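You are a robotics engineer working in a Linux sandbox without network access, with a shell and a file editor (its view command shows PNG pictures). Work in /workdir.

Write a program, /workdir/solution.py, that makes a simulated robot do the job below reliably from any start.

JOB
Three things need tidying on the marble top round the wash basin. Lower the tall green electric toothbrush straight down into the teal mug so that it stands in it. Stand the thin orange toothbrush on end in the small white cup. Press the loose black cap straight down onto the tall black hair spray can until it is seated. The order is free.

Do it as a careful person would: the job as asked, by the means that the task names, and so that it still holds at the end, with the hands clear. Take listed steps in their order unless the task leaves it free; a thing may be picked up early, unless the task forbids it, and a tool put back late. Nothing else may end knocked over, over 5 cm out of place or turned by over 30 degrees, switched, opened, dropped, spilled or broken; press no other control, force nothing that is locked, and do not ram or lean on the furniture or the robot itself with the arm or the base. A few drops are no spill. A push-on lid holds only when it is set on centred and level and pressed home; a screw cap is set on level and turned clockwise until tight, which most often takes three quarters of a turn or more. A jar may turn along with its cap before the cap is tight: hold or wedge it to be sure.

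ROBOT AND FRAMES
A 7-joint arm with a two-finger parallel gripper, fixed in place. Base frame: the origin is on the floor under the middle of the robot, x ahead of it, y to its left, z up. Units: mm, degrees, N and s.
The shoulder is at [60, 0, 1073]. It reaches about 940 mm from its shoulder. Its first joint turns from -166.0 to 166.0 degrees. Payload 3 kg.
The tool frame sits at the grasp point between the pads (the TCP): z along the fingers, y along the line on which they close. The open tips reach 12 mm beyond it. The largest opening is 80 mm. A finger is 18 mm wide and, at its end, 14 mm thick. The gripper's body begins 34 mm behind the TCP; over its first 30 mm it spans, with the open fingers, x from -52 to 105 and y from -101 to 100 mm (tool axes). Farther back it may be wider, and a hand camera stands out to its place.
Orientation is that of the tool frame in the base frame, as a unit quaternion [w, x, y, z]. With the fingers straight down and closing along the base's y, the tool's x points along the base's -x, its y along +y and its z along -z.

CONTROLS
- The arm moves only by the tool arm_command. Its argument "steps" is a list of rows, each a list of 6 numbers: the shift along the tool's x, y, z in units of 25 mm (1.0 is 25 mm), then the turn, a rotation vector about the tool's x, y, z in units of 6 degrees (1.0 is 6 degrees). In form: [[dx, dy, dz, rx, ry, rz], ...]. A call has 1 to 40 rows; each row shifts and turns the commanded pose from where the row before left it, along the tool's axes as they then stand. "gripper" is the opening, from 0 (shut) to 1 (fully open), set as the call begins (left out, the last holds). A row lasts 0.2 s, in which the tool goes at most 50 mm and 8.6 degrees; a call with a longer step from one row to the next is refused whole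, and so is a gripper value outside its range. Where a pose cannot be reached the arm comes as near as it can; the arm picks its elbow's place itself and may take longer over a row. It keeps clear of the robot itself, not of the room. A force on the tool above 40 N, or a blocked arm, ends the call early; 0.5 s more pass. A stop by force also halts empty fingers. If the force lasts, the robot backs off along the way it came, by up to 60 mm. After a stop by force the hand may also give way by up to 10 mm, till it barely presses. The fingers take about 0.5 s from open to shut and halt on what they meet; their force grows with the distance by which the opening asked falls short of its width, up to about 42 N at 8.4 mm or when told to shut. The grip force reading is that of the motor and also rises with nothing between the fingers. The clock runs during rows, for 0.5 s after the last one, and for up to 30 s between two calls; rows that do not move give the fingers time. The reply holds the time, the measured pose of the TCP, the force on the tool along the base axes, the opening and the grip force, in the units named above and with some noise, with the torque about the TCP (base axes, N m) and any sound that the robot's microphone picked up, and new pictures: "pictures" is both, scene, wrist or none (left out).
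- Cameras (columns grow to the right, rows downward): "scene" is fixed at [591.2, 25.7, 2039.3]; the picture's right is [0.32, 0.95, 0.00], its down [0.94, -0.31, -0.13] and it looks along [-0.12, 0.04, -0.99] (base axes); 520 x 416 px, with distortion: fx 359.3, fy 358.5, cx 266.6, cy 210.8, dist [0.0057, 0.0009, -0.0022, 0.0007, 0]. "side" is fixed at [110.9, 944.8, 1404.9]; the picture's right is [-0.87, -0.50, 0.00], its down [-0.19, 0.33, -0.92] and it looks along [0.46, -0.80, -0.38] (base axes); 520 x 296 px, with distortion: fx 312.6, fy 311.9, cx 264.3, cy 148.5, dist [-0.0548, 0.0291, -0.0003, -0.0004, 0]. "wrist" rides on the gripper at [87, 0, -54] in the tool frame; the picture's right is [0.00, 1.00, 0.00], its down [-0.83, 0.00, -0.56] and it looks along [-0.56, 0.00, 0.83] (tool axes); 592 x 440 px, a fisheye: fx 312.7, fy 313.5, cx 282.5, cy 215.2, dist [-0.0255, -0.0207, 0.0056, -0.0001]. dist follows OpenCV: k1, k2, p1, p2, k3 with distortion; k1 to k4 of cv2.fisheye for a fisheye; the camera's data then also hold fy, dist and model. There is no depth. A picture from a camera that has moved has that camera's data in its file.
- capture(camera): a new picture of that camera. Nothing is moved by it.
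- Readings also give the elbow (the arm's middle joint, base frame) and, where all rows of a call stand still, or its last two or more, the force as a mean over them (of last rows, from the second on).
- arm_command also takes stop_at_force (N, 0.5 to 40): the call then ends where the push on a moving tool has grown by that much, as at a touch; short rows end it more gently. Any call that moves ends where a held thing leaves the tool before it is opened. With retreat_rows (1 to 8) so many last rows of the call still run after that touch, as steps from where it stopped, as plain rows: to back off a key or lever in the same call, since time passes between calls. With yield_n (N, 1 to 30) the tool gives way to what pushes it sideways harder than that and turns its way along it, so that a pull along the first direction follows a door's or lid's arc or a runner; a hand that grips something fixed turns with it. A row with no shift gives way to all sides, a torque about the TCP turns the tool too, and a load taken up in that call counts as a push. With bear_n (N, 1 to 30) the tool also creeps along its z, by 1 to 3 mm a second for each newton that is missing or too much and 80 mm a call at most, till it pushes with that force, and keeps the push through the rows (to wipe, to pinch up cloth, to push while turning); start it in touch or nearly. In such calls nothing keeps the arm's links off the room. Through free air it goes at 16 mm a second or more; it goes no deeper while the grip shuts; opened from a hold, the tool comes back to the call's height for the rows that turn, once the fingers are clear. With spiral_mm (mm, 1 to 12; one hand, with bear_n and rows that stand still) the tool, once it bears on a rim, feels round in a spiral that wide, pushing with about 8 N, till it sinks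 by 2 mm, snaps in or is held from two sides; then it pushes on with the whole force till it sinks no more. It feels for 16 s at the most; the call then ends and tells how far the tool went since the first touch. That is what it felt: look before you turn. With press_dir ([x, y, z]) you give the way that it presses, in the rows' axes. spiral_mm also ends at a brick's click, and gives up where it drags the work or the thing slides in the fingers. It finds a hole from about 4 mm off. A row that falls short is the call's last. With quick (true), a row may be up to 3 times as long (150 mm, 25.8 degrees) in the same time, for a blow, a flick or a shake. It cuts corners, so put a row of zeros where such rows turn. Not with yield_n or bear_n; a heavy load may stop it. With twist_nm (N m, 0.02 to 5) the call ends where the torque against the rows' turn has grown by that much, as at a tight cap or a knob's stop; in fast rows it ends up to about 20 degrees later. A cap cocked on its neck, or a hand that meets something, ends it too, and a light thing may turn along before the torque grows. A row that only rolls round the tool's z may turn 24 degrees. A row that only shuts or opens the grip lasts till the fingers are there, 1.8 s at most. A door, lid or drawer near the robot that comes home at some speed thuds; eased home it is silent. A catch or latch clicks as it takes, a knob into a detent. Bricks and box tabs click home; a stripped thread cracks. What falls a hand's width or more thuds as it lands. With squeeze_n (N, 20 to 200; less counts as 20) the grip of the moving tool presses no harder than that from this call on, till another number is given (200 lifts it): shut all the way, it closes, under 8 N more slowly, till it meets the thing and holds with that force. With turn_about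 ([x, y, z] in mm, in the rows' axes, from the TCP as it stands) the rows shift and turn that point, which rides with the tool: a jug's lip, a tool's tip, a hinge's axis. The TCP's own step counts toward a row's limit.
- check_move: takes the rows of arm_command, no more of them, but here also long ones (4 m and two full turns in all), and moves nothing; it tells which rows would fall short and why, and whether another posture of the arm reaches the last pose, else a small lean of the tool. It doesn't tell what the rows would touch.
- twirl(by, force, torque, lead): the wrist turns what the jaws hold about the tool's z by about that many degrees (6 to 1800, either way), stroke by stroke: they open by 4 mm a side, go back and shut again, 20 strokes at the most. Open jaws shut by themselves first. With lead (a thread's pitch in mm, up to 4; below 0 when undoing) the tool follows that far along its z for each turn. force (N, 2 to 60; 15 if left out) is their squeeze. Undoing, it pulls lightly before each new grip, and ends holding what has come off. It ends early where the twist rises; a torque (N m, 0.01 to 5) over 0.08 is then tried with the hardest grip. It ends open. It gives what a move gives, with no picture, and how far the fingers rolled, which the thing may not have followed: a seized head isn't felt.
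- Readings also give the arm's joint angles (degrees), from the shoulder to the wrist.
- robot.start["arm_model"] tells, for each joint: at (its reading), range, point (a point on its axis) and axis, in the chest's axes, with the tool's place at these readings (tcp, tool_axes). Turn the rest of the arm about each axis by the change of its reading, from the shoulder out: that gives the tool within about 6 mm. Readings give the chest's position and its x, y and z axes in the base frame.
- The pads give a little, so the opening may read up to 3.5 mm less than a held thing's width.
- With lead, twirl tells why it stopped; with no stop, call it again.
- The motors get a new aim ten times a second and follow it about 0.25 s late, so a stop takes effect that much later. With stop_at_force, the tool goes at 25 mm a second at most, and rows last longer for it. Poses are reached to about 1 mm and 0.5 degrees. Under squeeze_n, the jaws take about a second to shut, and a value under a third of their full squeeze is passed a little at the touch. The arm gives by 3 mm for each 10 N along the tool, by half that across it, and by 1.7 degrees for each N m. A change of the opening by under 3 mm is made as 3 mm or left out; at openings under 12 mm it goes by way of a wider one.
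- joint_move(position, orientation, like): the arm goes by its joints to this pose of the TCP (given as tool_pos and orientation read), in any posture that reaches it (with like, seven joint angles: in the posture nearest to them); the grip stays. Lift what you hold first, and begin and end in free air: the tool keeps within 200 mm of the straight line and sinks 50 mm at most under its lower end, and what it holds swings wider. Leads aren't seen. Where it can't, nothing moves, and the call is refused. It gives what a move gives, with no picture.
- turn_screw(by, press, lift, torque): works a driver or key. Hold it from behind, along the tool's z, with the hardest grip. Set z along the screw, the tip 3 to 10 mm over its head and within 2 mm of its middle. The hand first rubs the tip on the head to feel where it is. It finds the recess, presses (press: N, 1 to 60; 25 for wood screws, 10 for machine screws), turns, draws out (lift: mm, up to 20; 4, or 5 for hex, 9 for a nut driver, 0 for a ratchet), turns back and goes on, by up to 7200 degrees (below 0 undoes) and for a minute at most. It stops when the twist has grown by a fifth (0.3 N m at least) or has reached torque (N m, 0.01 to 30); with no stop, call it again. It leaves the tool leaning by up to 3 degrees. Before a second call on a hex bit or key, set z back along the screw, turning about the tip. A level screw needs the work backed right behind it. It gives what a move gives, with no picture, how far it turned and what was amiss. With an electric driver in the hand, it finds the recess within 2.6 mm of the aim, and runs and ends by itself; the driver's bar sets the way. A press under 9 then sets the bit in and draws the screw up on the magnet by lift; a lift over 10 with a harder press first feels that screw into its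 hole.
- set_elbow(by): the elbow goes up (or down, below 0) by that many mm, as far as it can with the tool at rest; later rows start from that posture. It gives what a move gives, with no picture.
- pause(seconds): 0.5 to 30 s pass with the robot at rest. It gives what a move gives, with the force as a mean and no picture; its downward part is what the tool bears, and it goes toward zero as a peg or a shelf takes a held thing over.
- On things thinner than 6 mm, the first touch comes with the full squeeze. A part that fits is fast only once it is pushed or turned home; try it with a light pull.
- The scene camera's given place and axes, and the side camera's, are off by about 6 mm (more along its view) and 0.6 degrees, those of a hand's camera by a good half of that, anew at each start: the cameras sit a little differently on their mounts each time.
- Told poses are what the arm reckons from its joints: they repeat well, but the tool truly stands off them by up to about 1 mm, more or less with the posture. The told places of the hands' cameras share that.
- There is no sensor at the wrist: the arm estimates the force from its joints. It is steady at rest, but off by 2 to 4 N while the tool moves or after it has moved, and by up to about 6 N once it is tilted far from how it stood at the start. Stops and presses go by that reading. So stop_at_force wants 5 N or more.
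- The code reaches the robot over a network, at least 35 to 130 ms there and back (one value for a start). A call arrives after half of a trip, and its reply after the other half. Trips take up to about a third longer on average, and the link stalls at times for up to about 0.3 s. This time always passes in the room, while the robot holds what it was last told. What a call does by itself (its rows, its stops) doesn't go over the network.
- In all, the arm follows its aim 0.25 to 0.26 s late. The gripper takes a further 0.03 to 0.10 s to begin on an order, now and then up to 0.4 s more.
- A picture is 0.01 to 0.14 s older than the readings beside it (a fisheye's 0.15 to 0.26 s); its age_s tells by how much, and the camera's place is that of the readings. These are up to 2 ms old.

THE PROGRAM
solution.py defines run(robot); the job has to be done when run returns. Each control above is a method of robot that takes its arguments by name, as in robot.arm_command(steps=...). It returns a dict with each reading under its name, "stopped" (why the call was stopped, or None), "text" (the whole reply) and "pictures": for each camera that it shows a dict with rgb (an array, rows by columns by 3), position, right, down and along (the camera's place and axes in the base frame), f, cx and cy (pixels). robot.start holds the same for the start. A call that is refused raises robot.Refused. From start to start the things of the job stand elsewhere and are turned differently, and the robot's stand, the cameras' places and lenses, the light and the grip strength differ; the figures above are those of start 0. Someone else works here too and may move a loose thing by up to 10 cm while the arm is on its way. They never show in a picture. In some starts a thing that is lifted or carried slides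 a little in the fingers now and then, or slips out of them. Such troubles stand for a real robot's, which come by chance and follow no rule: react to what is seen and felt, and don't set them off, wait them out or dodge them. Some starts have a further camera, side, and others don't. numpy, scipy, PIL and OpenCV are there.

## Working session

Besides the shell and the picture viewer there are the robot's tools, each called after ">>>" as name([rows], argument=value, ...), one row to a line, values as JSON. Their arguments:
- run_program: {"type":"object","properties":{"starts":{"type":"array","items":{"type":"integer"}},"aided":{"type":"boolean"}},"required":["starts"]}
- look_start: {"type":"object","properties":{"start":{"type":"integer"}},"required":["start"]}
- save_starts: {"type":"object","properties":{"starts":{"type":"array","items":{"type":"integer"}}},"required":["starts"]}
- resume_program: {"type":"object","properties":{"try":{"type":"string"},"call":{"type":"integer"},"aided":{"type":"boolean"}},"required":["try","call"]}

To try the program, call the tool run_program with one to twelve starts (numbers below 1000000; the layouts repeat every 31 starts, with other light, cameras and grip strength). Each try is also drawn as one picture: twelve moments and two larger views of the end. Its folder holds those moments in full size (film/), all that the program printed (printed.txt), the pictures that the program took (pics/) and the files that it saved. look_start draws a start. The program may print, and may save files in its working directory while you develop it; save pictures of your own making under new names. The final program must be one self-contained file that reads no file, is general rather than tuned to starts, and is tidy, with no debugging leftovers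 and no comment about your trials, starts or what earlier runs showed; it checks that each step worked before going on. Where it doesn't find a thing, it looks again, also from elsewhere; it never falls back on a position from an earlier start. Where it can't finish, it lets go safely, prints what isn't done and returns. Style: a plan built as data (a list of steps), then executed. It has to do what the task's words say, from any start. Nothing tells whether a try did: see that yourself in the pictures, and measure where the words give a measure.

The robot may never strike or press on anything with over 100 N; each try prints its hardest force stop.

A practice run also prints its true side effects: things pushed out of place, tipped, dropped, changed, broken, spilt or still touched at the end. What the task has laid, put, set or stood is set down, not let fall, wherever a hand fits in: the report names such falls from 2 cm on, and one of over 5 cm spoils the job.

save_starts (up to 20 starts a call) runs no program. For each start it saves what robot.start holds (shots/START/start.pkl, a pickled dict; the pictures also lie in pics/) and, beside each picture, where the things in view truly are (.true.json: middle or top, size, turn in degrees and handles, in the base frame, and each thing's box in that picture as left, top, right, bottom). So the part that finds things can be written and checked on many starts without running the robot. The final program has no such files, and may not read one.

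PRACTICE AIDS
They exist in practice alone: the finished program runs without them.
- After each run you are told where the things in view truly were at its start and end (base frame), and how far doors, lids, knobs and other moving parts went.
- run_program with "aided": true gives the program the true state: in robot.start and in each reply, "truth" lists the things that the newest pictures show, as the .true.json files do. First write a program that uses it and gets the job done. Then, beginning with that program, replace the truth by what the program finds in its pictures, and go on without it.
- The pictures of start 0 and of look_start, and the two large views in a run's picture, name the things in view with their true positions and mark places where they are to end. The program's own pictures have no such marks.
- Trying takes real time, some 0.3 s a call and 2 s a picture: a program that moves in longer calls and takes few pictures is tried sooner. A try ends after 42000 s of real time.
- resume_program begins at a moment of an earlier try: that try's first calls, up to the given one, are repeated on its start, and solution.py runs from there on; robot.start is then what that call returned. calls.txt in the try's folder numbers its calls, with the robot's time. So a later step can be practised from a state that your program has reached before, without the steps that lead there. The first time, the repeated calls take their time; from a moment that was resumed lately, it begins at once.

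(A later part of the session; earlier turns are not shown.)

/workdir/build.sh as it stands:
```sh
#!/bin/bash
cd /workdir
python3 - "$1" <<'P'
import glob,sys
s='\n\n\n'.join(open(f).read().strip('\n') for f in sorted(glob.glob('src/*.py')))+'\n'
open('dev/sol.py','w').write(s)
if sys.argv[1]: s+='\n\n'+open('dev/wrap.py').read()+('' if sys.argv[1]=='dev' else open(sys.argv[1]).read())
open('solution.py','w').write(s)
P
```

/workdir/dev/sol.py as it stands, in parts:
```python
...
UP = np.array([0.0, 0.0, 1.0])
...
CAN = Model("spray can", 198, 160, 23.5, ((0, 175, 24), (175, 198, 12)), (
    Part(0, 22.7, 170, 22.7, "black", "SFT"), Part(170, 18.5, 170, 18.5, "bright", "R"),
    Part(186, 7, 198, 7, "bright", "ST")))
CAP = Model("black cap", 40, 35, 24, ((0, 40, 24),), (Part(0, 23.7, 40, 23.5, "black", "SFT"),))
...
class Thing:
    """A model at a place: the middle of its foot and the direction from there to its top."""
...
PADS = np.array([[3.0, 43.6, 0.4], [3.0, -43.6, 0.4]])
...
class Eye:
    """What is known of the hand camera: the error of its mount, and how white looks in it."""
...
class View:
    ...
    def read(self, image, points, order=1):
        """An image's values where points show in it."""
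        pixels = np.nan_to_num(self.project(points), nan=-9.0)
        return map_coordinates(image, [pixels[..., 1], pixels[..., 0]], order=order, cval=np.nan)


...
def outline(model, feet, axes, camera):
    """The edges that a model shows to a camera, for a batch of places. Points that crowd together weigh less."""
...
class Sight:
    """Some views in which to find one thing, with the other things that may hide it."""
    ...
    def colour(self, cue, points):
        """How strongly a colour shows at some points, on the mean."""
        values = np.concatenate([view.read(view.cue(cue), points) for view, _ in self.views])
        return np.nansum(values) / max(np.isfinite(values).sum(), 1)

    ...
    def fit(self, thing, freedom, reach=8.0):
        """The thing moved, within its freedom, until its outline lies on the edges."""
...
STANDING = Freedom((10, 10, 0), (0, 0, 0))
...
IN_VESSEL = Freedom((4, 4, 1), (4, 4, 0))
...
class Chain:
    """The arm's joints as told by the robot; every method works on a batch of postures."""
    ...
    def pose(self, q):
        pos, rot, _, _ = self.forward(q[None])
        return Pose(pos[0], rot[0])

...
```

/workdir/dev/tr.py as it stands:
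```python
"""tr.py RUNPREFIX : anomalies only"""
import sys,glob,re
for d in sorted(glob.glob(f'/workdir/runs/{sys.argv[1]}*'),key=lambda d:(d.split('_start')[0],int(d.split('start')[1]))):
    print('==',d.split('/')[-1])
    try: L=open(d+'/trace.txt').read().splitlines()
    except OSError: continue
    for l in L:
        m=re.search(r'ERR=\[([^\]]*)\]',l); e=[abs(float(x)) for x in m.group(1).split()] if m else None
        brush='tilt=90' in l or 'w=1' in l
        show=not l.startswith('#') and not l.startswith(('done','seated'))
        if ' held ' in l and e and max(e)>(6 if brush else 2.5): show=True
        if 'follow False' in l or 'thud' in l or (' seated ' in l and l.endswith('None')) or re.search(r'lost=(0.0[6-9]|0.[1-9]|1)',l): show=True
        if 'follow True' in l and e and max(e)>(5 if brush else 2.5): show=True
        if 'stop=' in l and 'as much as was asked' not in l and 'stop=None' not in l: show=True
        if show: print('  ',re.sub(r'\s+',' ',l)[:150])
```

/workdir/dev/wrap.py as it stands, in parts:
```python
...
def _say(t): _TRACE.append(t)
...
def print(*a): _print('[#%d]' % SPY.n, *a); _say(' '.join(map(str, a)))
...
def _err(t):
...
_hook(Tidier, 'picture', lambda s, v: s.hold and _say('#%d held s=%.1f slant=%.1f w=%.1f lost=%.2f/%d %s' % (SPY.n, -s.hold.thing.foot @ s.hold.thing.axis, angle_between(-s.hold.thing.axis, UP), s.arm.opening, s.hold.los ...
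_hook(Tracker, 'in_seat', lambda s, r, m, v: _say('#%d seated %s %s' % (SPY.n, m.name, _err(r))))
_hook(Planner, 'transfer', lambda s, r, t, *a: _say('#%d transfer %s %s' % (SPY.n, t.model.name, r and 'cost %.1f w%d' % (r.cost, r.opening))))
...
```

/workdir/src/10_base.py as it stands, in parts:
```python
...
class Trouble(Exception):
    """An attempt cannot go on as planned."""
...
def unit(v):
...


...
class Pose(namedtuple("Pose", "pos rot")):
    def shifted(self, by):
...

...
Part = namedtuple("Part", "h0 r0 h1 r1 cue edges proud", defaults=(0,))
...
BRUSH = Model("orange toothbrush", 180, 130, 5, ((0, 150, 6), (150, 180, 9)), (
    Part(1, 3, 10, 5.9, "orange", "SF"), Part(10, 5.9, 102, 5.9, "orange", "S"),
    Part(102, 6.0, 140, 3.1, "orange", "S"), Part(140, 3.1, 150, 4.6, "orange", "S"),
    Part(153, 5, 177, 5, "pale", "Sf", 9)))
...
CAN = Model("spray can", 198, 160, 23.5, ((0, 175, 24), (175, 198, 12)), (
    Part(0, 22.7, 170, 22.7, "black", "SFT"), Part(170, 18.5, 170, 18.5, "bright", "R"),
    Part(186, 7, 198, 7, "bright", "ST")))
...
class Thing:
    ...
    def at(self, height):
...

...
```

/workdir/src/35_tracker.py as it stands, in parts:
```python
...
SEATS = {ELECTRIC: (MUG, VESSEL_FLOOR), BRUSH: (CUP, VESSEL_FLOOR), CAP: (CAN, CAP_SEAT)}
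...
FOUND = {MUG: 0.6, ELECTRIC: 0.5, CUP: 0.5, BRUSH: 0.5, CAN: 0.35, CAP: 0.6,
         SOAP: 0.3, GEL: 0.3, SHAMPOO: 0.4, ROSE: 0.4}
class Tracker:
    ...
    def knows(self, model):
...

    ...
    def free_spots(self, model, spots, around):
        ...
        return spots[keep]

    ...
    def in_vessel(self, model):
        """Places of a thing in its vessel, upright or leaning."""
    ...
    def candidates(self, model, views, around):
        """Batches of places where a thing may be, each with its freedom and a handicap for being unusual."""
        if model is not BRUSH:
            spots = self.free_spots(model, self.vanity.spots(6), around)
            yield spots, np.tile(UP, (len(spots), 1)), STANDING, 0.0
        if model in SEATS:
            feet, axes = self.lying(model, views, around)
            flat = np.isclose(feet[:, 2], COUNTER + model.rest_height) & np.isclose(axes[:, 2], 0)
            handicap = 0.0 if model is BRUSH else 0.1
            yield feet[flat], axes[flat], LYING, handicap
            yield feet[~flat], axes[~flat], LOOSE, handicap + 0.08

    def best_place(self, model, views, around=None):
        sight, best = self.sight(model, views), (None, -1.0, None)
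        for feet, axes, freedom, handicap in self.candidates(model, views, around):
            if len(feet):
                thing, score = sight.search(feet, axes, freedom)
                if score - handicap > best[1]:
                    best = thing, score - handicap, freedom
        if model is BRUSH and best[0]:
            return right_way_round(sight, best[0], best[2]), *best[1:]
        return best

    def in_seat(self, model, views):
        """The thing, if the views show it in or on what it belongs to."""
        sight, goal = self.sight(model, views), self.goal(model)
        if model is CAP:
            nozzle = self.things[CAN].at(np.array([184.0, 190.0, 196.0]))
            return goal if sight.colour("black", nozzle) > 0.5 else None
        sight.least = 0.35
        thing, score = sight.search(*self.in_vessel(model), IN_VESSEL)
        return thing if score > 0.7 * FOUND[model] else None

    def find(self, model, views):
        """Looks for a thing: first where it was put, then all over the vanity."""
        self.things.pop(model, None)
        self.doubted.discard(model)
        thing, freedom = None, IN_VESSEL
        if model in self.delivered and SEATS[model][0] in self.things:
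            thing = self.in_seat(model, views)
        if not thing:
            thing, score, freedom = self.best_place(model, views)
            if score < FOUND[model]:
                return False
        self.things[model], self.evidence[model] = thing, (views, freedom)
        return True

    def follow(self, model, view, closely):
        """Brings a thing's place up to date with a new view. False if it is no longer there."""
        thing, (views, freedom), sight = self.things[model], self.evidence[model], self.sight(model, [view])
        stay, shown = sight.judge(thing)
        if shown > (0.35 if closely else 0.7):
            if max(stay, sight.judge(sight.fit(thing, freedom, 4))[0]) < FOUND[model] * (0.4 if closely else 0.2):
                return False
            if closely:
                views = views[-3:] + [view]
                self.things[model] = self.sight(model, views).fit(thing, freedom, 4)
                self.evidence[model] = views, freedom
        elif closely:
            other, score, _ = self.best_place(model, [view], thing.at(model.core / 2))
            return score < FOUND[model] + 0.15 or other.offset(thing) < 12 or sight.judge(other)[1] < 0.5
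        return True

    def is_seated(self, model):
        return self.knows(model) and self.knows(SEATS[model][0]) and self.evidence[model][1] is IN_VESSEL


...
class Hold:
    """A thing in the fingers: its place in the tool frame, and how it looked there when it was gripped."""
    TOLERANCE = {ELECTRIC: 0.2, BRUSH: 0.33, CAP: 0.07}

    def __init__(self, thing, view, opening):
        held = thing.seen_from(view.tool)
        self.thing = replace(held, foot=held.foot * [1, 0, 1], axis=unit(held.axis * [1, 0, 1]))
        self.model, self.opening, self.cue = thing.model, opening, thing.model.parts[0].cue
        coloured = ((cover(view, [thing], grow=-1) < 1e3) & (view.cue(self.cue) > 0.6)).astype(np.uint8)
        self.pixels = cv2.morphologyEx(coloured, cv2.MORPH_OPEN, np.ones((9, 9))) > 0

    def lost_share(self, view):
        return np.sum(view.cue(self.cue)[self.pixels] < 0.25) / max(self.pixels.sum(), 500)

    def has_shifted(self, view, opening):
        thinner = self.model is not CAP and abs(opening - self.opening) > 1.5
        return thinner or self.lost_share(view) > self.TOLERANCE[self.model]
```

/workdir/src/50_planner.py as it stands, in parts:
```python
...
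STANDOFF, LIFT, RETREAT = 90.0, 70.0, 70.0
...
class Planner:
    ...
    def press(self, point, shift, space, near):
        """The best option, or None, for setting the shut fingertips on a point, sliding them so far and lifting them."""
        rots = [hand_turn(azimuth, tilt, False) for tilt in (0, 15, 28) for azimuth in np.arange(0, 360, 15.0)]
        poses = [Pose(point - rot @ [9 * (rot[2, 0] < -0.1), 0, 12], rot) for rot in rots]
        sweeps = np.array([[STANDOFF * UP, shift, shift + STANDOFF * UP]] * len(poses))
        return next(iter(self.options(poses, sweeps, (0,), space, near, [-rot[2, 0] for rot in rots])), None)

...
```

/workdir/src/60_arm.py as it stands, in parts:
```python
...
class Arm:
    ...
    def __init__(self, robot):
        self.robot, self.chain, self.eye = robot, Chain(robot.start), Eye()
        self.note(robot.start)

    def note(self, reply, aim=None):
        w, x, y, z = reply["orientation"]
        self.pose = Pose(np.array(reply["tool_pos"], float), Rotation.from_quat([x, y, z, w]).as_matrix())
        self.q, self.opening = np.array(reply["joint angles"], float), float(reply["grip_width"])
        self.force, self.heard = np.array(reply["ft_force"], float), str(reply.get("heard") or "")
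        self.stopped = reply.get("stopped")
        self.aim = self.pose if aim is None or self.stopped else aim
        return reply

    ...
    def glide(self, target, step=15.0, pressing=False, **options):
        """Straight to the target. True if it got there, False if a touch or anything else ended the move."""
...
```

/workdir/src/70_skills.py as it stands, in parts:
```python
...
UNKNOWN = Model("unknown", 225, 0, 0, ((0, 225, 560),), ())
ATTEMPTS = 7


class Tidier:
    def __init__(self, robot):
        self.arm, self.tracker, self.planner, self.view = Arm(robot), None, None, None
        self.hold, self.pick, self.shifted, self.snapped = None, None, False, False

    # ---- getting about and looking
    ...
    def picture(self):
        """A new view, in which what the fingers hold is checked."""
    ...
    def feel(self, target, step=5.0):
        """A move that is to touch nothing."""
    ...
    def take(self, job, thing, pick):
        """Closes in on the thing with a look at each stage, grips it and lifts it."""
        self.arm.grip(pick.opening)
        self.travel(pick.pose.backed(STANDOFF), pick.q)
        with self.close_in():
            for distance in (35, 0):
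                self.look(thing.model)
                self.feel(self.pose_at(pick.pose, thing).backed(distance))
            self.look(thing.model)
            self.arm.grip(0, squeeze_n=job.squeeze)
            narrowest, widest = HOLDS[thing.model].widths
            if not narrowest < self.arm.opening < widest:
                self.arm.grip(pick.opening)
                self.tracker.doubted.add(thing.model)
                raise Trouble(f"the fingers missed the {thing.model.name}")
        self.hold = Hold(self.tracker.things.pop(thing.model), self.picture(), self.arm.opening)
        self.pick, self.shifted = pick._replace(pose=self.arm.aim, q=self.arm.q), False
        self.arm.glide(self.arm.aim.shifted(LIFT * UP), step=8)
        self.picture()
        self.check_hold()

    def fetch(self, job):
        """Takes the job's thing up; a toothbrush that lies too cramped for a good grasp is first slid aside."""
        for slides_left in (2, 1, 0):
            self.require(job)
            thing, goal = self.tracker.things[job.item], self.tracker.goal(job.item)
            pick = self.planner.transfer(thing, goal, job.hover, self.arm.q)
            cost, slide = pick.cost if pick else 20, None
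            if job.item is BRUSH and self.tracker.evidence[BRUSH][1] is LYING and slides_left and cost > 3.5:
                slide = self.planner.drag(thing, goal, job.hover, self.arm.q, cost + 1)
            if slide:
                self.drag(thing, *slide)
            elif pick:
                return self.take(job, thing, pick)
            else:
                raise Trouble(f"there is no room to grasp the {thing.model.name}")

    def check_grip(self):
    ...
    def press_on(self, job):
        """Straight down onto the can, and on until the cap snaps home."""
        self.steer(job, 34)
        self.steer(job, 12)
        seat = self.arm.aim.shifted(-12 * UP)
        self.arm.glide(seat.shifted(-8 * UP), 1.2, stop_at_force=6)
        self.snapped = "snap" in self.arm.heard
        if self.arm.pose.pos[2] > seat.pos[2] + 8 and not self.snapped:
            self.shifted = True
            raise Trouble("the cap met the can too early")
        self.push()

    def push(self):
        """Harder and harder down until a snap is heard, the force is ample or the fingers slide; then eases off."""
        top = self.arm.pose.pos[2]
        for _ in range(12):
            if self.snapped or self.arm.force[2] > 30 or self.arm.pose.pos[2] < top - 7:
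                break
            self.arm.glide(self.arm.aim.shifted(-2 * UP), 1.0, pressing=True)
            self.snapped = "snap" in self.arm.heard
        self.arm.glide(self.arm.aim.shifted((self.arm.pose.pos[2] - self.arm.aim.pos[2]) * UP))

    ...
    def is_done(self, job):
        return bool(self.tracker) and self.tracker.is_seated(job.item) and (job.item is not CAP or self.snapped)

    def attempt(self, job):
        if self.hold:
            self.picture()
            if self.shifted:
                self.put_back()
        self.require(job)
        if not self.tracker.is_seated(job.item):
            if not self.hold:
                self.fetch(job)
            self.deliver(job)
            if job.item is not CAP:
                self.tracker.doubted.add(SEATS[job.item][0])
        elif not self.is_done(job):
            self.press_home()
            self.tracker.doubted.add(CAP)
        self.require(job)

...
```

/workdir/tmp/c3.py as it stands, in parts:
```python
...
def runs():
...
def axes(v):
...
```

```bash
cd /workdir && export OMP_NUM_THREADS=1 OPENBLAS_NUM_THREADS=1 && cat > tmp/c11.py <<'E'
import sys; sys.path.insert(0,'/workdir/tmp')
from c3 import *
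rows=[]
for r,G,van in runs():
    S=G['survey'];W=G['pre'];true=np.array([*W[0].p['cap'][:2],880.]);f,s=axes(W[-1]);oth=[t for m,t in W[0].things.items() if m is not CAP];row=[]
    N=[v for v in G['near'] if v.tool.pos[2]>1100][-3:];tc=np.array([*N[0].p['can'][:2],880.]);fc,sc=axes(N[-1]);oc=[t for m,t in N[0].things.items() if m is not CAN]
    t=Sight(S,CAN,oc).fit(Thing(CAN,tc+[2,-2,0],UP),STANDING);vs=S
    for v in N: vs=vs[-3:]+[v];t=Sight(vs,CAN,oc).fit(t,STANDING,4)
    ce=(t.foot-tc)@fc
    for ed in('SFT','ST'):
        M=CAP._replace(parts=(CAP.parts[0]._replace(edges=ed),))
        t=Sight(S,M,oth).fit(Thing(M,true+[2,-2,0],UP),STANDING);vs=S;row.append((t.foot-true)@f)
        for v in W: vs=vs[-3:]+[v];t=Sight(vs,M,oth).fit(t,STANDING,4);row.append((t.foot-true)@f)
    rows.append([ce]+row);print('%-12s %4.1f  '%(r,ce),' | '.join('%4.1f %4.1f %4.1f %4.1f'%tuple(row[i:i+4]) for i in range(0,len(row),4)))
R=np.array(rows);print(R.mean(0));print(R.std(0));Q=R[:,:1]-R[:,1:];print('rel',Q.mean(0),Q.std(0),np.abs(Q).max(0))
E
python3 tmp/c11.py
```

```text
012_start0    0.1   -0.1  0.0  0.0  0.1 | -0.4 -0.4 -0.4 -0.5
012_start1    2.4    0.5  0.2  0.2  0.1 | -0.0 -0.3  0.0 -0.2
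012_start3   -0.7   -1.2 -0.6 -0.4 -0.4 | -1.5 -1.1 -0.9 -0.9
013_start10   0.8    0.4  0.9  0.9  0.9 | -0.3  0.6  0.7  0.6
013_start11   0.8    1.0  0.6  0.4  0.2 |  1.1  0.5  0.2 -0.0
013_start4    0.4   -0.2 -0.2 -0.1 -0.2 | -0.1 -0.5 -0.3 -0.6
013_start5   -0.5   -0.9 -0.6 -0.7 -0.8 | -1.1 -0.8 -0.8 -0.9
013_start6    1.0   -0.1  0.5  0.7  0.4 | -1.0  0.2  0.5 -0.1
013_start7    1.7    1.1  1.7  1.6  1.7 |  1.2  1.3  1.3  1.2
013_start9    0.5   -0.1  0.0  0.4  0.3 | -0.6 -0.5 -0.2 -0.2
014_start11   0.0    1.1  0.3 -0.4 -0.3 |  1.2  0.3 -1.3 -1.1
014_start12   1.4   -0.1  0.3  2.5  2.6 | -0.5 -0.0  2.8  3.2
014_start13   1.2   -0.5  0.8  2.6  3.1 | -0.8 -0.6  1.5  1.6
014_start14   0.9    2.0  1.3  1.3  1.9 |  1.8  1.4  0.8  1.2
014_start15   1.5   -0.0 -0.4 -1.1 -1.4 | -0.7 -0.7 -1.2 -1.3
014_start16   1.5    1.7  1.0  1.4  1.8 |  1.4  1.0  1.1  1.5
014_start17   1.5    0.4  0.7  1.7  1.8 |  0.1  0.1  1.7  1.7
014_start8    0.5   -0.7 -1.2 -1.3 -1.4 | -0.4 -1.2 -1.4 -1.4
[ 0.84  0.24  0.3   0.53  0.57 -0.03 -0.04  0.23  0.2 ]
[0.77 0.85 0.71 1.13 1.27 0.93 0.75 1.12 1.23]
rel [0.6  0.54 0.31 0.27 0.87 0.88 0.61 0.64] [0.84 0.72 1.   1.14 0.99 0.82 0.94 1.05] [1.94 2.19 2.58 2.84 2.47 2.69 2.67 2.78]
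```

```bash
cd /workdir && export OMP_NUM_THREADS=1 OPENBLAS_NUM_THREADS=1
python3 - <<'E'
def sub(p,*pairs):
    s=open(p).read()
    for a,b in pairs:
        assert s.count(a)==1,(p,a,s.count(a))
        s=s.replace(a,b)
    open(p,'w').write(s)
sub('src/10_base.py',('Part(170, 18.5, 170, 18.5, "bright", "R")','Part(170.7, 18.5, 170.7, 18.5, "bright", "R")'))
sub('src/35_tracker.py',
('''        if model is not BRUSH:
            spots = self.free_spots(model, self.vanity.spots(6), around)
            yield spots, np.tile(UP, (len(spots), 1)), STANDING, 0.0
''','''        spots = self.free_spots(model, self.vanity.spots(6), around)
        yield spots, np.tile(UP, (len(spots), 1)), STANDING, 0.1 if model is BRUSH else 0.0
'''),
('''        if model is BRUSH and best[0]:
''','''        if model is BRUSH and best[0] and best[2] is not STANDING:
'''),
('''            if closely:
                views = views[-3:] + [view]
''','''            # From very near, the hand's shadow runs into the cap's outline.
            if closely and (model is not CAP or np.linalg.norm(view.pos - thing.at(CAP.height / 2)) > 150):
                views = views[-3:] + [view]
'''),
('CAP: 0.07}','CAP: 0.15}'))
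sub('src/50_planner.py',
('for tilt in (0, 15, 28) for azimuth','for tilt in (0, 15, 28, 45) for azimuth'))
sub('src/60_arm.py',
('''        self.robot, self.chain, self.eye = robot, Chain(robot.start), Eye()
''','''        self.robot, self.chain, self.eye, self.snapped = robot, Chain(robot.start), Eye(), False
'''),
('''        self.force, self.heard = np.array(reply["ft_force"], float), str(reply.get("heard") or "")
        self.stopped = reply.get("stopped")
''','''        self.force, self.stopped = np.array(reply["ft_force"], float), reply.get("stopped")
        self.snapped = self.snapped or "snap" in str(reply.get("heard"))
'''))
sub('src/70_skills.py',
('''        self.hold, self.pick, self.shifted, self.snapped = None, None, False, False
''','''        self.hold, self.pick, self.shifted = None, None, False
        self.off_centre, self.cap_shifts = False, itertools.chain([0], itertools.cycle(CAP_SHIFTS))
'''),
('''ATTEMPTS = 7
''','''# The cap snaps on only within a few mm of the can's middle; it is tried so much farther ahead each time.
CAP_SHIFTS = (-3, 6, -3)
ATTEMPTS = 9
'''),
('''        seat = self.arm.aim.shifted(-12 * UP)
        self.arm.glide(seat.shifted(-8 * UP), 1.2, stop_at_force=6)
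        self.snapped = "snap" in self.arm.heard
        if self.arm.pose.pos[2] > seat.pos[2] + 8 and not self.snapped:
''','''        if self.off_centre:
            ahead = unit((self.arm.pose.pos - self.view.pos) * [1, 1, 0])
            self.feel(self.arm.aim.shifted(next(self.cap_shifts) * ahead))
        seat, self.off_centre, self.arm.snapped = self.arm.aim.shifted(-12 * UP), False, False
        self.arm.glide(seat.shifted(-8 * UP), 1.2, stop_at_force=6)
        if self.arm.pose.pos[2] > seat.pos[2] + 8 and not self.arm.snapped:
'''),
('itertools.chain([0], itertools.cycle(CAP_SHIFTS))','itertools.cycle(CAP_SHIFTS)'),
('''            if self.snapped or self.arm.force[2] > 30 or self.arm.pose.pos[2] < top - 7:
                break
            self.arm.glide(self.arm.aim.shifted(-2 * UP), 1.0, pressing=True)
            self.snapped = "snap" in self.arm.heard
''','''            if self.arm.snapped or self.arm.force[2] > 30 or self.arm.pose.pos[2] < top - 4:
                break
            self.arm.glide(self.arm.aim.shifted(-2 * UP), 1.0, pressing=True)
'''),
('''        self.snapped = "snap" in self.arm.heard
        self.push()
        self.arm.glide(self.arm.aim.shifted(STANDOFF * UP))
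''','''        self.push()
        self.arm.glide(self.arm.aim.shifted(STANDOFF * UP))
        self.off_centre = not self.arm.snapped
'''),
('(job.item is not CAP or self.snapped)','(job.item is not CAP or self.arm.snapped)'),
('''        if not self.tracker.is_seated(job.item):
            if not self.hold:
''','''        if not self.tracker.is_seated(job.item) or job.item is CAP and self.off_centre:
            if not self.hold:
'''),
('''            else:
                raise Trouble(f"there is no room to grasp''','''            else:
                self.tracker.doubted.add(job.item)
                raise Trouble(f"there is no room to grasp'''),
('''        self.hold = Hold(self.tracker.things.pop(thing.model), self.picture(), self.arm.opening)
''','''        self.tracker.delivered.discard(thing.model)
        self.hold = Hold(self.tracker.things.pop(thing.model), self.picture(), self.arm.opening)
'''))
E
./build.sh dev; grep -n "heard\|snapped" src/*.py
```

```text
src/60_arm.py:10:        self.robot, self.chain, self.eye, self.snapped = robot, Chain(robot.start), Eye(), False
src/60_arm.py:18:        self.snapped = self.snapped or "snap" in str(reply.get("heard"))
src/70_skills.py:272:        seat, self.off_centre, self.arm.snapped = self.arm.aim.shifted(-12 * UP), False, False
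src/70_skills.py:274:        if self.arm.pose.pos[2] > seat.pos[2] + 8 and not self.arm.snapped:
src/70_skills.py:280:        """Harder and harder down until a snap is heard, the force is ample or the fingers slide; then eases off."""
src/70_skills.py:283:            if self.arm.snapped or self.arm.force[2] > 30 or self.arm.pose.pos[2] < top - 4:
src/70_skills.py:297:        self.off_centre = not self.arm.snapped
src/70_skills.py:327:        return bool(self.tracker) and self.tracker.is_seated(job.item) and (job.item is not CAP or self.arm.snapped)
```

```bash
cd /workdir && export OMP_NUM_THREADS=1 OPENBLAS_NUM_THREADS=1 && cat > dev/edit.py <<'E'
def sub(p,*pairs):
    p='/workdir/'+p;s=open(p).read()
    for a,b in pairs:
        assert s.count(a)==1,(p,a,s.count(a))
        s=s.replace(a,b)
    open(p,'w').write(s)
E
python3 - <<'E'
import sys;sys.path.insert(0,'dev')
from edit import sub
sub('src/35_tracker.py',
('''        """Looks for a thing: first where it was put, then all over the vanity."""
        self.things.pop(model, None)
        self.doubted.discard(model)
        thing, freedom = None, IN_VESSEL
        if model in self.delivered and SEATS[model][0] in self.things:
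            thing = self.in_seat(model, views)
        if not thing:
            thing, score, freedom = self.best_place(model, views)
            if score < FOUND[model]:
                return False
        self.things[model], self.evidence[model] = thing, (views, freedom)
        return True
''','''        """Looks for a thing all over the vanity and in its seat, there first if it was put there."""
        self.things.pop(model, None)
        self.doubted.discard(model)
        for search in (self.in_seat, self.best_place)[::1 if model in self.delivered else -1]:
            thing, score, freedom = search(model, views)
            if score > FOUND[model]:
                self.things[model], self.evidence[model] = thing, (views, freedom)
                self.delivered = self.delivered | {model} if freedom is IN_VESSEL else self.delivered - {model}
                return True
        return False
'''),
('''        """The thing, if the views show it in or on what it belongs to."""
        sight, goal = self.sight(model, views), self.goal(model)
        if model is CAP:
            nozzle = self.things[CAN].at(np.array([184.0, 190.0, 196.0]))
            return goal if sight.colour("black", nozzle) > 0.5 else None
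        sight.least = 0.35
        thing, score = sight.search(*self.in_vessel(model), IN_VESSEL)
        return thing if score > 0.7 * FOUND[model] else None
''','''        """The thing's best place in or on what it belongs to, with a score that allows for its being half hidden."""
        if model not in SEATS or SEATS[model][0] not in self.things:
            return None, 0.0, None
        sight = self.sight(model, views)
        if model is CAP:
            return self.goal(CAP), sight.colour("black", self.things[CAN].at(np.array([184.0, 190, 196]))), IN_VESSEL
        sight.least = 0.35
        thing, score = sight.search(*self.in_vessel(model), IN_VESSEL)
        return thing, score + 0.15, IN_VESSEL
'''),
('''self.knows(SEATS[model][0]) and self.evidence[model][1] is IN_VESSEL''','''self.knows(SEATS[model][0]) and model in self.delivered'''))
sub('dev/wrap.py',("_say('#%d seated %s %s' % (SPY.n, m.name, _err(r)))","r[0] and _say('#%d seated %s %.2f %s' % (SPY.n, m.name, r[1], _err(r[0])))"))
sub('dev/tr.py',("(' seated ' in l and l.endswith('None'))","(' seated ' in l and float(re.search(r' (-?\\d\\.\\d\\d) ',l).group(1))<.58)"),("0.0[6-9]|0.[1-9]|1","0.[1-9]|1"))
E
./build.sh dev
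```

```text
(no output)
```

>>> run_program(starts=[8,15,18,19,20,21,22,23], aided=true)

```text
start 8: the program ran to its end; ended at 325 s after 170 calls; force stops 0; side effects: none; picture: runs/017_start8/film.png
truly, at the start (base frame, mm): electric toothbrush middle [560.0, 569.0, 989.0], turned -38.0 degrees; tooth mug top [730.0, 522.0, 884.0], turned 180.0 degrees; toothbrush middle [630.0, 428.0, 889.0], turned 180.0 degrees; rinsing cup top [630.0, 527.0, 884.0], turned 180.0 degrees; hair spray can middle [671.0, -123.0, 979.0], turned 65.0 degrees
truly, at the end (base frame, mm): electric toothbrush middle [729.0, 522.0, 993.0], turned -38.0 degrees; tooth mug top [730.0, 522.0, 884.0], turned 180.0 degrees; toothbrush middle [621.0, 528.0, 974.0], turned 122.0 degrees; hair spray can middle [671.0, -124.0, 979.0], turned 65.0 degrees; electric toothbrush button middle [719.0, 509.0, 984.0], slid to -0.0 (shut 0.0, open 2.0); rinsing cup middle [630.0, 527.0, 915.0], turned 180.0 degrees; basin tap lever middle [716.0, 145.0, 957.0], turned to -0.0 degrees (shut 0.0, open 28.0); tooth mug middle [730.0, 522.0, 928.0], turned 180.0 degrees
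truly, parts that move: shower gel flip cap turns from 0 (shut) to 130 (open) degrees: -0 at the start, -0 to -0 on the way, -0 at the end; soap dispenser pump slides from 0 (shut) to 14 (open) mm: -0 at the start, -0 to -0 on the way, -0 at the end; shampoo flip cap turns from 0 (shut) to 130 (open) degrees: -0 at the start, -0 to -0 on the way, -0 at the end; basin tap lever turns from 0 (shut) to 28 (open) degrees: -0 at the start, -0 to -0 on the way, -0 at the end; shower wall-side door turns from 0 (shut) to 36 (open) degrees: 31 at the start, 31 to 31 on the way, 31 at the end; electric toothbrush button slides from 0 (shut) to 2 (open) mm: -0 at the start, -0 to -0 on the way, -0 at the end; extractor fan switch turns from -7 (shut) to 7 (open) degrees: -7 at the start, -7 to -7 on the way, -7 at the end; water heater switch turns from -7 (shut) to 7 (open) degrees: -7 at the start, -7 to -7 on the way, -7 at the end
[#170] done: stand the electric toothbrush in the mug
[#170] done: stand the orange toothbrush in the cup
[#170] done: press the cap onto the spray can
cpu 33 s

start 15: the program ran to its end; ended at 369 s after 194 calls; force stops 0; side effects: none; picture: runs/017_start15/film.png
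truly, at the start (base frame, mm): electric toothbrush middle [461.0, 343.0, 989.0], turned -39.0 degrees; tooth mug top [680.0, 495.0, 884.0], turned 180.0 degrees; toothbrush middle [679.0, 370.0, 889.0], turned 12.0 degrees; rinsing cup top [580.0, 500.0, 884.0], turned 180.0 degrees; hair spray can middle [750.0, -235.0, 979.0], turned -135.0 degrees; soap dispenser pump middle [739.0, -87.0, 1057.0], slid to -0.0 (shut 0.0, open 14.0); basin tap lever middle [666.0, 45.0, 957.0], turned to -0.0 degrees (shut 0.0, open 28.0); shower gel flip cap middle [624.0, -330.0, 1068.0], turned to -0.0 degrees (shut 0.0, open 130.0); electric toothbrush button middle [451.0, 330.0, 980.0], slid to -0.0 (shut 0.0, open 2.0); soap dispenser middle [748.0, -92.0, 956.0], turned -120.0 degrees
truly, at the end (base frame, mm): electric toothbrush middle [678.0, 495.0, 993.0], turned -57.0 degrees; tooth mug top [680.0, 495.0, 884.0], turned 180.0 degrees; toothbrush middle [551.0, 497.0, 963.0], turned 180.0 degrees; rinsing cup top [581.0, 500.0, 884.0], turned -180.0 degrees; hair spray can middle [750.0, -235.0, 979.0], turned -135.0 degrees; basin tap lever middle [666.0, 45.0, 957.0], turned to -0.0 degrees (shut 0.0, open 28.0); electric toothbrush button middle [664.0, 486.0, 984.0], slid to -0.0 (shut 0.0, open 2.0); rinsing cup middle [581.0, 500.0, 915.0], turned -180.0 degrees; tooth mug middle [680.0, 495.0, 928.0], turned 180.0 degrees; soap dispenser pump middle [739.0, -87.0, 1057.0], slid to -0.0 (shut 0.0, open 14.0)
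truly, parts that move: soap dispenser pump slides from 0 (shut) to 14 (open) mm: -0 at the start, -0 to -0 on the way, -0 at the end; basin tap lever turns from 0 (shut) to 28 (open) degrees: -0 at the start, -0 to -0 on the way, -0 at the end; shower gel flip cap turns from 0 (shut) to 130 (open) degrees: -0 at the start, -0 to -0 on the way, -0 at the end; electric toothbrush button slides from 0 (shut) to 2 (open) mm: -0 at the start, -0 to -0 on the way, -0 at the end; shampoo flip cap turns from 0 (shut) to 130 (open) degrees: -0 at the start, -0 to -0 on the way, -0 at the end; shower wall-side door turns from 0 (shut) to 36 (open) degrees: 31 at the start, 31 to 31 on the way, 31 at the end; vanity first door turns from 0 (shut) to 88 (open) degrees: 0 at the start, 0 to 0 on the way, 0 at the end; vanity second door turns from 0 (shut) to 88 (open) degrees: 0 at the start, 0 to 0 on the way, 0 at the end
[#194] done: stand the electric toothbrush in the mug
[#194] done: stand the orange toothbrush in the cup
[#194] done: press the cap onto the spray can
cpu 39 s

start 18: the program ran to its end; ended at 275 s after 150 calls; force stops 0; side effects: none; picture: runs/017_start18/film.png
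truly, at the start (base frame, mm): electric toothbrush middle [453.0, 577.0, 989.0], turned -61.0 degrees; tooth mug top [680.0, 583.0, 884.0], turned 180.0 degrees; toothbrush middle [462.0, 473.0, 889.0], turned 13.0 degrees; rinsing cup top [580.0, 588.0, 884.0], turned 180.0 degrees; hair spray can middle [723.0, -299.0, 979.0], turned 92.0 degrees; electric toothbrush button middle [439.0, 569.0, 980.0], slid to -0.0 (shut 0.0, open 2.0)
truly, at the end (base frame, mm): electric toothbrush middle [681.0, 585.0, 993.0], turned -61.0 degrees; tooth mug top [680.0, 583.0, 884.0], turned 180.0 degrees; toothbrush middle [569.0, 588.0, 974.0], turned -81.0 degrees; rinsing cup top [580.0, 588.0, 884.0], turned 180.0 degrees; hair spray can middle [724.0, -299.0, 979.0], turned 92.0 degrees; basin tap lever middle [666.0, 145.0, 957.0], turned to -0.0 degrees (shut 0.0, open 28.0); electric toothbrush button middle [666.0, 577.0, 984.0], slid to -0.0 (shut 0.0, open 2.0); rinsing cup middle [580.0, 588.0, 915.0], turned 180.0 degrees; tooth mug middle [680.0, 583.0, 928.0], turned 180.0 degrees; soap dispenser pump middle [739.0, 1.0, 1057.0], slid to -0.0 (shut 0.0, open 14.0)
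truly, parts that move: electric toothbrush button slides from 0 (shut) to 2 (open) mm: -0 at the start, -0 to -0 on the way, -0 at the end; basin tap lever turns from 0 (shut) to 28 (open) degrees: -0 at the start, -0 to -0 on the way, -0 at the end; shower gel flip cap turns from 0 (shut) to 130 (open) degrees: -0 at the start, -0 to -0 on the way, -0 at the end; soap dispenser pump slides from 0 (shut) to 14 (open) mm: -0 at the start, -0 to -0 on the way, -0 at the end; shampoo flip cap turns from 0 (shut) to 130 (open) degrees: -0 at the start, -0 to -0 on the way, -0 at the end; shower wall-side door turns from 0 (shut) to 36 (open) degrees: 31 at the start, 31 to 31 on the way, 31 at the end; vanity first door turns from 0 (shut) to 88 (open) degrees: 0 at the start, 0 to 0 on the way, 0 at the end; vanity second door turns from 0 (shut) to 88 (open) degrees: 0 at the start, 0 to 0 on the way, 0 at the end
[#150] done: stand the electric toothbrush in the mug
[#150] done: stand the orange toothbrush in the cup
[#150] done: press the cap onto the spray can
cpu 26 s

start 19: the program ran to its end; ended at 663 s after 384 calls; force stops 0; side effects: hair spray/cap tipped; picture: runs/017_start19/film.png
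truly, at the start (base frame, mm): electric toothbrush middle [521.0, 505.0, 989.0], turned 111.0 degrees; tooth mug top [680.0, 580.0, 884.0], turned 180.0 degrees; toothbrush middle [710.0, 452.0, 889.0], turned 8.0 degrees; rinsing cup top [580.0, 585.0, 884.0], turned -180.0 degrees; hair spray can middle [750.0, -150.0, 979.0], turned -135.0 degrees; shower gel flip cap middle [624.0, -245.0, 1068.0], turned to -0.0 degrees (shut 0.0, open 130.0); shampoo flip cap middle [728.0, -217.0, 1038.0], turned to -0.0 degrees (shut 0.0, open 130.0); soap dispenser pump middle [739.0, -3.0, 1057.0], slid to -0.0 (shut 0.0, open 14.0); shower gel bottle middle [624.0, -245.0, 970.0], turned -168.0 degrees; hair spray can cap middle [580.0, -145.0, 900.0], turned 180.0 degrees; shampoo bottle middle [728.0, -217.0, 955.0], turned -160.0 degrees; shower wall-side door middle [560.0, -436.0, 1017.0], turned to 31.0 degrees (shut 0.0, open 36.0); mini rose water bottle cap middle [765.0, -83.0, 957.0], turned -110.0 degrees; soap dispenser middle [748.0, -8.0, 956.0], turned -120.0 degrees; mini rose water bottle middle [765.0, -83.0, 920.0], turned -110.0 degrees; basin tap lever middle [666.0, 145.0, 957.0], turned to -0.0 degrees (shut 0.0, open 28.0)
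truly, at the end (base frame, mm): electric toothbrush middle [680.0, 582.0, 993.0], turned 124.0 degrees; tooth mug top [680.0, 580.0, 884.0], turned 180.0 degrees; toothbrush middle [572.0, 584.0, 974.0], turned -79.0 degrees; rinsing cup top [580.0, 585.0, 884.0], turned 180.0 degrees; hair spray can middle [750.0, -150.0, 979.0], turned -135.0 degrees; shower gel flip cap middle [624.0, -245.0, 1068.0], turned to -0.0 degrees (shut 0.0, open 130.0); shampoo flip cap middle [728.0, -217.0, 1038.0], turned to -0.0 degrees (shut 0.0, open 130.0); shower gel bottle middle [624.0, -245.0, 970.0], turned -168.0 degrees; soap dispenser pump middle [739.0, -3.0, 1057.0], slid to -0.0 (shut 0.0, open 14.0); hair spray can cap middle [569.0, -150.0, 900.0], turned 143.0 degrees; shampoo bottle middle [728.0, -217.0, 955.0], turned -160.0 degrees; mini rose water bottle cap middle [765.0, -83.0, 957.0], turned -110.0 degrees; soap dispenser middle [748.0, -8.0, 956.0], turned -120.0 degrees; mini rose water bottle middle [765.0, -83.0, 920.0], turned -110.0 degrees; shower wall-side door middle [560.0, -436.0, 1017.0], turned to 31.0 degrees (shut 0.0, open 36.0); basin tap lever middle [666.0, 145.0, 957.0], turned to -0.0 degrees (shut 0.0, open 28.0)
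truly, parts that move: shower gel flip cap turns from 0 (shut) to 130 (open) degrees: -0 at the start, -0 to -0 on the way, -0 at the end; shampoo flip cap turns from 0 (shut) to 130 (open) degrees: -0 at the start, -0 to -0 on the way, -0 at the end; soap dispenser pump slides from 0 (shut) to 14 (open) mm: -0 at the start, -0 to -0 on the way, -0 at the end; shower wall-side door turns from 0 (shut) to 36 (open) degrees: 31 at the start, 31 to 31 on the way, 31 at the end; basin tap lever turns from 0 (shut) to 28 (open) degrees: -0 at the start, -0 to -0 on the way, -0 at the end; electric toothbrush button slides from 0 (shut) to 2 (open) mm: -0 at the start, -0 to -0 on the way, -0 at the end; extractor fan switch turns from -7 (shut) to 7 (open) degrees: -7 at the start, -7 to -7 on the way, -7 at the end; water heater switch turns from -7 (shut) to 7 (open) degrees: -7 at the start, -7 to -7 on the way, -7 at the end
[#30] stand the electric toothbrush in the mug: the electric toothbrush has shifted in the fingers
[#153]    #153 REFUSED joint_move it found no way there; nothing moved
[#156]    #156 REFUSED joint_move it found no way there; nothing moved
[#157]    #157 REFUSED joint_move it found no way there; nothing moved
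[#157] press the cap onto the spray can: a joint move was refused (it found no way there; nothing moved)
[#170] press the cap onto the spray can: the arm was stopped on its way (the held thing left the tool; the commanded pose is now the measured one)
[#171] press the cap onto the spray can: the black cap slipped out of the fingers
[#173] skipping a view: no free way for the arm
[#187]    #187 REFUSED joint_move it found no way there; nothing moved
[#190]    #190 REFUSED joint_move it found no way there; nothing moved
[#193]    #193 REFUSED joint_move it found no way there; nothing moved
[#193] press the cap onto the spray can: a joint move was refused (it found no way there; nothing moved)
[#215] press the cap onto the spray can: something is in the hand's way
[#224] press the cap onto the spray can: something is in the hand's way
[#233] press the cap onto the spray can: something is in the hand's way
[#242] press the cap onto the spray can: something is in the hand's way
[#251] press the cap onto the spray can: something is in the hand's way
[#303] press the cap onto the spray can: something is in the hand's way
[#312] press the cap onto the spray can: something is in the hand's way
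[#321] press the cap onto the spray can: something is in the hand's way
[#330] press the cap onto the spray can: something is in the hand's way
[#339] press the cap onto the spray can: something is in the hand's way
[#348] press the cap onto the spray can: something is in the hand's way
[#357] press the cap onto the spray can: something is in the hand's way
[#366] press the cap onto the spray can: something is in the hand's way
[#375] press the cap onto the spray can: something is in the hand's way
[#384] done: stand the electric toothbrush in the mug
[#384] done: stand the orange toothbrush in the cup
[#384] NOT done: press the cap onto the spray can
cpu 52 s

start 20: the program ran to its end; ended at 333 s after 170 calls; force stops 0; side effects: none; picture: runs/017_start20/film.png
truly, at the start (base frame, mm): electric toothbrush middle [509.0, 450.0, 989.0], turned -93.0 degrees; tooth mug top [730.0, 533.0, 884.0], turned 180.0 degrees; toothbrush middle [633.0, 470.0, 889.0], turned -173.0 degrees; rinsing cup top [630.0, 538.0, 884.0], turned -180.0 degrees; hair spray can middle [800.0, -197.0, 979.0], turned -135.0 degrees; basin tap lever middle [716.0, 95.0, 957.0], turned to -0.0 degrees (shut 0.0, open 28.0); soap dispenser pump middle [789.0, -49.0, 1057.0], slid to -0.0 (shut 0.0, open 14.0); shower gel flip cap middle [674.0, -292.0, 1068.0], turned to -0.0 degrees (shut 0.0, open 130.0)
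truly, at the end (base frame, mm): electric toothbrush middle [731.0, 532.0, 993.0], turned -143.0 degrees; tooth mug top [730.0, 533.0, 884.0], turned -180.0 degrees; toothbrush middle [618.0, 538.0, 974.0], turned -127.0 degrees; rinsing cup top [630.0, 538.0, 884.0], turned 180.0 degrees; hair spray can middle [800.0, -197.0, 979.0], turned -135.0 degrees; basin tap lever middle [716.0, 95.0, 957.0], turned to -0.0 degrees (shut 0.0, open 28.0); electric toothbrush button middle [721.0, 545.0, 984.0], slid to -0.0 (shut 0.0, open 2.0); rinsing cup middle [630.0, 538.0, 915.0], turned 180.0 degrees; tooth mug middle [730.0, 533.0, 928.0], turned -180.0 degrees; soap dispenser pump middle [789.0, -49.0, 1057.0], slid to -0.0 (shut 0.0, open 14.0)
truly, parts that move: basin tap lever turns from 0 (shut) to 28 (open) degrees: -0 at the start, -0 to -0 on the way, -0 at the end; soap dispenser pump slides from 0 (shut) to 14 (open) mm: -0 at the start, -0 to -0 on the way, -0 at the end; shower gel flip cap turns from 0 (shut) to 130 (open) degrees: -0 at the start, -0 to -0 on the way, -0 at the end; shampoo flip cap turns from 0 (shut) to 130 (open) degrees: -0 at the start, -0 to -0 on the way, -0 at the end; shower wall-side door turns from 0 (shut) to 36 (open) degrees: 31 at the start, 31 to 31 on the way, 31 at the end; electric toothbrush button slides from 0 (shut) to 2 (open) mm: -0 at the start, -0 to -0 on the way, -0 at the end; vanity first door turns from 0 (shut) to 88 (open) degrees: 0 at the start, 0 to 0 on the way, 0 at the end
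[#170] done: stand the electric toothbrush in the mug
[#170] done: stand the orange toothbrush in the cup
[#170] done: press the cap onto the spray can
cpu 35 s

start 21: the program ran to its end; ended at 318 s after 164 calls; force stops 0; side effects: none; picture: runs/017_start21/film.png
truly, at the start (base frame, mm): electric toothbrush middle [459.0, 508.0, 989.0], turned -55.0 degrees; toothbrush middle [526.0, 461.0, 889.0], turned -3.0 degrees; rinsing cup top [580.0, 538.0, 884.0], turned 180.0 degrees; hair spray can middle [701.0, -139.0, 979.0], turned -174.0 degrees; electric toothbrush button middle [446.0, 498.0, 980.0], slid to -0.0 (shut 0.0, open 2.0); rinsing cup middle [580.0, 538.0, 915.0], turned 180.0 degrees
truly, at the end (base frame, mm): electric toothbrush middle [680.0, 530.0, 993.0], turned -93.0 degrees; toothbrush middle [570.0, 540.0, 974.0], turned 80.0 degrees; rinsing cup top [580.0, 538.0, 884.0], turned -180.0 degrees; hair spray can middle [699.0, -139.0, 979.0], turned -173.0 degrees; electric toothbrush button middle [663.0, 531.0, 984.0], slid to -0.0 (shut 0.0, open 2.0); rinsing cup middle [580.0, 538.0, 915.0], turned -180.0 degrees; basin tap lever middle [666.0, 145.0, 957.0], turned to -0.0 degrees (shut 0.0, open 28.0); tooth mug middle [680.0, 533.0, 928.0], turned -180.0 degrees
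truly, parts that move: electric toothbrush button slides from 0 (shut) to 2 (open) mm: -0 at the start, -0 to -0 on the way, -0 at the end; basin tap lever turns from 0 (shut) to 28 (open) degrees: -0 at the start, -0 to -0 on the way, -0 at the end; shower gel flip cap turns from 0 (shut) to 130 (open) degrees: -0 at the start, -0 to -0 on the way, -0 at the end; soap dispenser pump slides from 0 (shut) to 14 (open) mm: -0 at the start, -0 to -0 on the way, -0 at the end; shampoo flip cap turns from 0 (shut) to 130 (open) degrees: -0 at the start, -0 to -0 on the way, -0 at the end; shower wall-side door turns from 0 (shut) to 36 (open) degrees: 31 at the start, 31 to 31 on the way, 31 at the end; vanity first door turns from 0 (shut) to 88 (open) degrees: 0 at the start, 0 to 0 on the way, 0 at the end; vanity second door turns from 0 (shut) to 88 (open) degrees: 0 at the start, 0 to 0 on the way, 0 at the end
[#164] done: stand the electric toothbrush in the mug
[#164] done: stand the orange toothbrush in the cup
[#164] done: press the cap onto the spray can
cpu 28 s

start 22: the program ran to its end; ended at 402 s after 223 calls; force stops 0; side effects: none; picture: runs/017_start22/film.png
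truly, at the start (base frame, mm): electric toothbrush middle [486.0, 528.0, 989.0], turned 87.0 degrees; tooth mug top [680.0, 635.0, 884.0], turned 180.0 degrees; toothbrush middle [681.0, 506.0, 889.0], turned -47.0 degrees; rinsing cup top [580.0, 640.0, 884.0], turned -180.0 degrees; hair spray can middle [667.0, -82.0, 979.0], turned -90.0 degrees; soap dispenser pump middle [739.0, 52.0, 1057.0], slid to -0.0 (shut 0.0, open 14.0); shower gel flip cap middle [624.0, -190.0, 1068.0], turned to -0.0 degrees (shut 0.0, open 130.0); basin tap lever middle [666.0, 195.0, 957.0], turned to -0.0 degrees (shut 0.0, open 28.0)
truly, at the end (base frame, mm): electric toothbrush middle [680.0, 636.0, 993.0], turned 131.0 degrees; tooth mug top [680.0, 635.0, 884.0], turned 180.0 degrees; toothbrush middle [612.0, 641.0, 964.0], turned -178.0 degrees; rinsing cup top [579.0, 640.0, 884.0], turned -180.0 degrees; hair spray can middle [666.0, -82.0, 979.0], turned -90.0 degrees; basin tap lever middle [666.0, 195.0, 957.0], turned to -0.0 degrees (shut 0.0, open 28.0); rinsing cup middle [579.0, 640.0, 915.0], turned -180.0 degrees; tooth mug middle [680.0, 635.0, 928.0], turned 180.0 degrees; soap dispenser pump middle [739.0, 52.0, 1057.0], slid to -0.0 (shut 0.0, open 14.0)
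truly, parts that move: soap dispenser pump slides from 0 (shut) to 14 (open) mm: -0 at the start, -0 to -0 on the way, -0 at the end; shower gel flip cap turns from 0 (shut) to 130 (open) degrees: -0 at the start, -0 to -0 on the way, -0 at the end; basin tap lever turns from 0 (shut) to 28 (open) degrees: -0 at the start, -0 to -0 on the way, -0 at the end; shampoo flip cap turns from 0 (shut) to 130 (open) degrees: -0 at the start, -0 to -0 on the way, -0 at the end; shower wall-side door turns from 0 (shut) to 36 (open) degrees: 31 at the start, 31 to 31 on the way, 31 at the end; electric toothbrush button slides from 0 (shut) to 2 (open) mm: -0 at the start, -0 to -0 on the way, -0 at the end; vanity first door turns from 0 (shut) to 88 (open) degrees: 0 at the start, 0 to 0 on the way, 0 at the end
[#65] stand the orange toothbrush in the cup: the orange toothbrush is no longer where it was
[#119] stand the orange toothbrush in the cup: something is in the hand's way
[#120] stand the orange toothbrush in the cup: the orange toothbrush slipped out of the fingers
[#223] done: stand the electric toothbrush in the mug
[#223] done: stand the orange toothbrush in the cup
[#223] done: press the cap onto the spray can
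cpu 35 s

start 23: the program ran to its end; ended at 941 s after 550 calls; force stops 0; side effects: none; picture: runs/017_start23/film.png
truly, at the start (base frame, mm): electric toothbrush middle [557.0, 510.0, 989.0], turned 124.0 degrees; toothbrush middle [595.0, 605.0, 889.0], turned -174.0 degrees; rinsing cup top [630.0, 538.0, 884.0], turned 180.0 degrees; hair spray can middle [727.0, -145.0, 979.0], turned -94.0 degrees
truly, at the end (base frame, mm): electric toothbrush middle [525.0, 130.0, 775.0], turned 45.0 degrees; toothbrush middle [665.0, 600.0, 889.0], turned -173.0 degrees; rinsing cup top [630.0, 538.0, 884.0], turned 180.0 degrees; hair spray can middle [727.0, -145.0, 979.0], turned -94.0 degrees; rinsing cup middle [630.0, 538.0, 915.0], turned 180.0 degrees; basin tap lever middle [716.0, 145.0, 957.0], turned to -0.0 degrees (shut 0.0, open 28.0); tooth mug middle [730.0, 533.0, 928.0], turned 180.0 degrees
truly, parts that move: shower gel flip cap turns from 0 (shut) to 130 (open) degrees: -0 at the start, -0 to -0 on the way, -0 at the end; soap dispenser pump slides from 0 (shut) to 14 (open) mm: -0 at the start, -0 to -0 on the way, -0 at the end; shampoo flip cap turns from 0 (shut) to 130 (open) degrees: -0 at the start, -0 to -0 on the way, -0 at the end; basin tap lever turns from 0 (shut) to 28 (open) degrees: -0 at the start, -0 to -0 on the way, -0 at the end; shower wall-side door turns from 0 (shut) to 36 (open) degrees: 31 at the start, 31 to 31 on the way, 31 at the end; electric toothbrush button slides from 0 (shut) to 2 (open) mm: -0 at the start, -0 to -0 on the way, -0 at the end; vanity first door turns from 0 (shut) to 88 (open) degrees: 0 at the start, 0 to 0 on the way, 0 at the end
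nge toothbrush
[#200] stand the orange toothbrush in the cup: there is no room to grasp the orange toothbrush
[#213] stand the orange toothbrush in the cup: there is no room to grasp the orange toothbrush
[#226] stand the orange toothbrush in the cup: there is no room to grasp the orange toothbrush
[#239] stand the orange toothbrush in the cup: there is no room to grasp the orange toothbrush
[#252] stand the orange toothbrush in the cup: there is no room to grasp the orange toothbrush
[#265] stand the orange toothbrush in the cup: there is no room to grasp the orange toothbrush
[#329] stand the electric toothbrush in the mug: there is no room to grasp the electric toothbrush
[#342] stand the electric toothbrush in the mug: there is no room to grasp the electric toothbrush
[#355] stand the electric toothbrush in the mug: there is no room to grasp the electric toothbrush
[#368] stand the electric toothbrush in the mug: there is no room to grasp the electric toothbrush
[#381] stand the electric toothbrush in the mug: there is no room to grasp the electric toothbrush
[#394] stand the electric toothbrush in the mug: there is no room to grasp the electric toothbrush
[#407] stand the electric toothbrush in the mug: there is no room to grasp the electric toothbrush
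[#420] stand the electric toothbrush in the mug: there is no room to grasp the electric toothbrush
[#433] stand the electric toothbrush in the mug: there is no room to grasp the electric toothbrush
[#446] stand the orange toothbrush in the cup: there is no room to grasp the orange toothbrush
[#459] stand the orange toothbrush in the cup: there is no room to grasp the orange toothbrush
[#472] stand the orange toothbrush in the cup: there is no room to grasp the orange toothbrush
[#485] stand the orange toothbrush in the cup: there is no room to grasp the orange toothbrush
[#498] stand the orange toothbrush in the cup: there is no room to grasp the orange toothbrush
[#511] stand the orange toothbrush in the cup: there is no room to grasp the orange toothbrush
[#524] stand the orange toothbrush in the cup: there is no room to grasp the orange toothbrush
[#537] stand the orange toothbrush in the cup: there is no room to grasp the orange toothbrush
[#550] stand the orange toothbrush in the cup: there is no room to grasp the orange toothbrush
[#550] NOT done: stand the electric toothbrush in the mug
[#550] NOT done: stand the orange toothbrush in the cup
[#550] done: press the cap onto the spray can
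cpu 90 s
```

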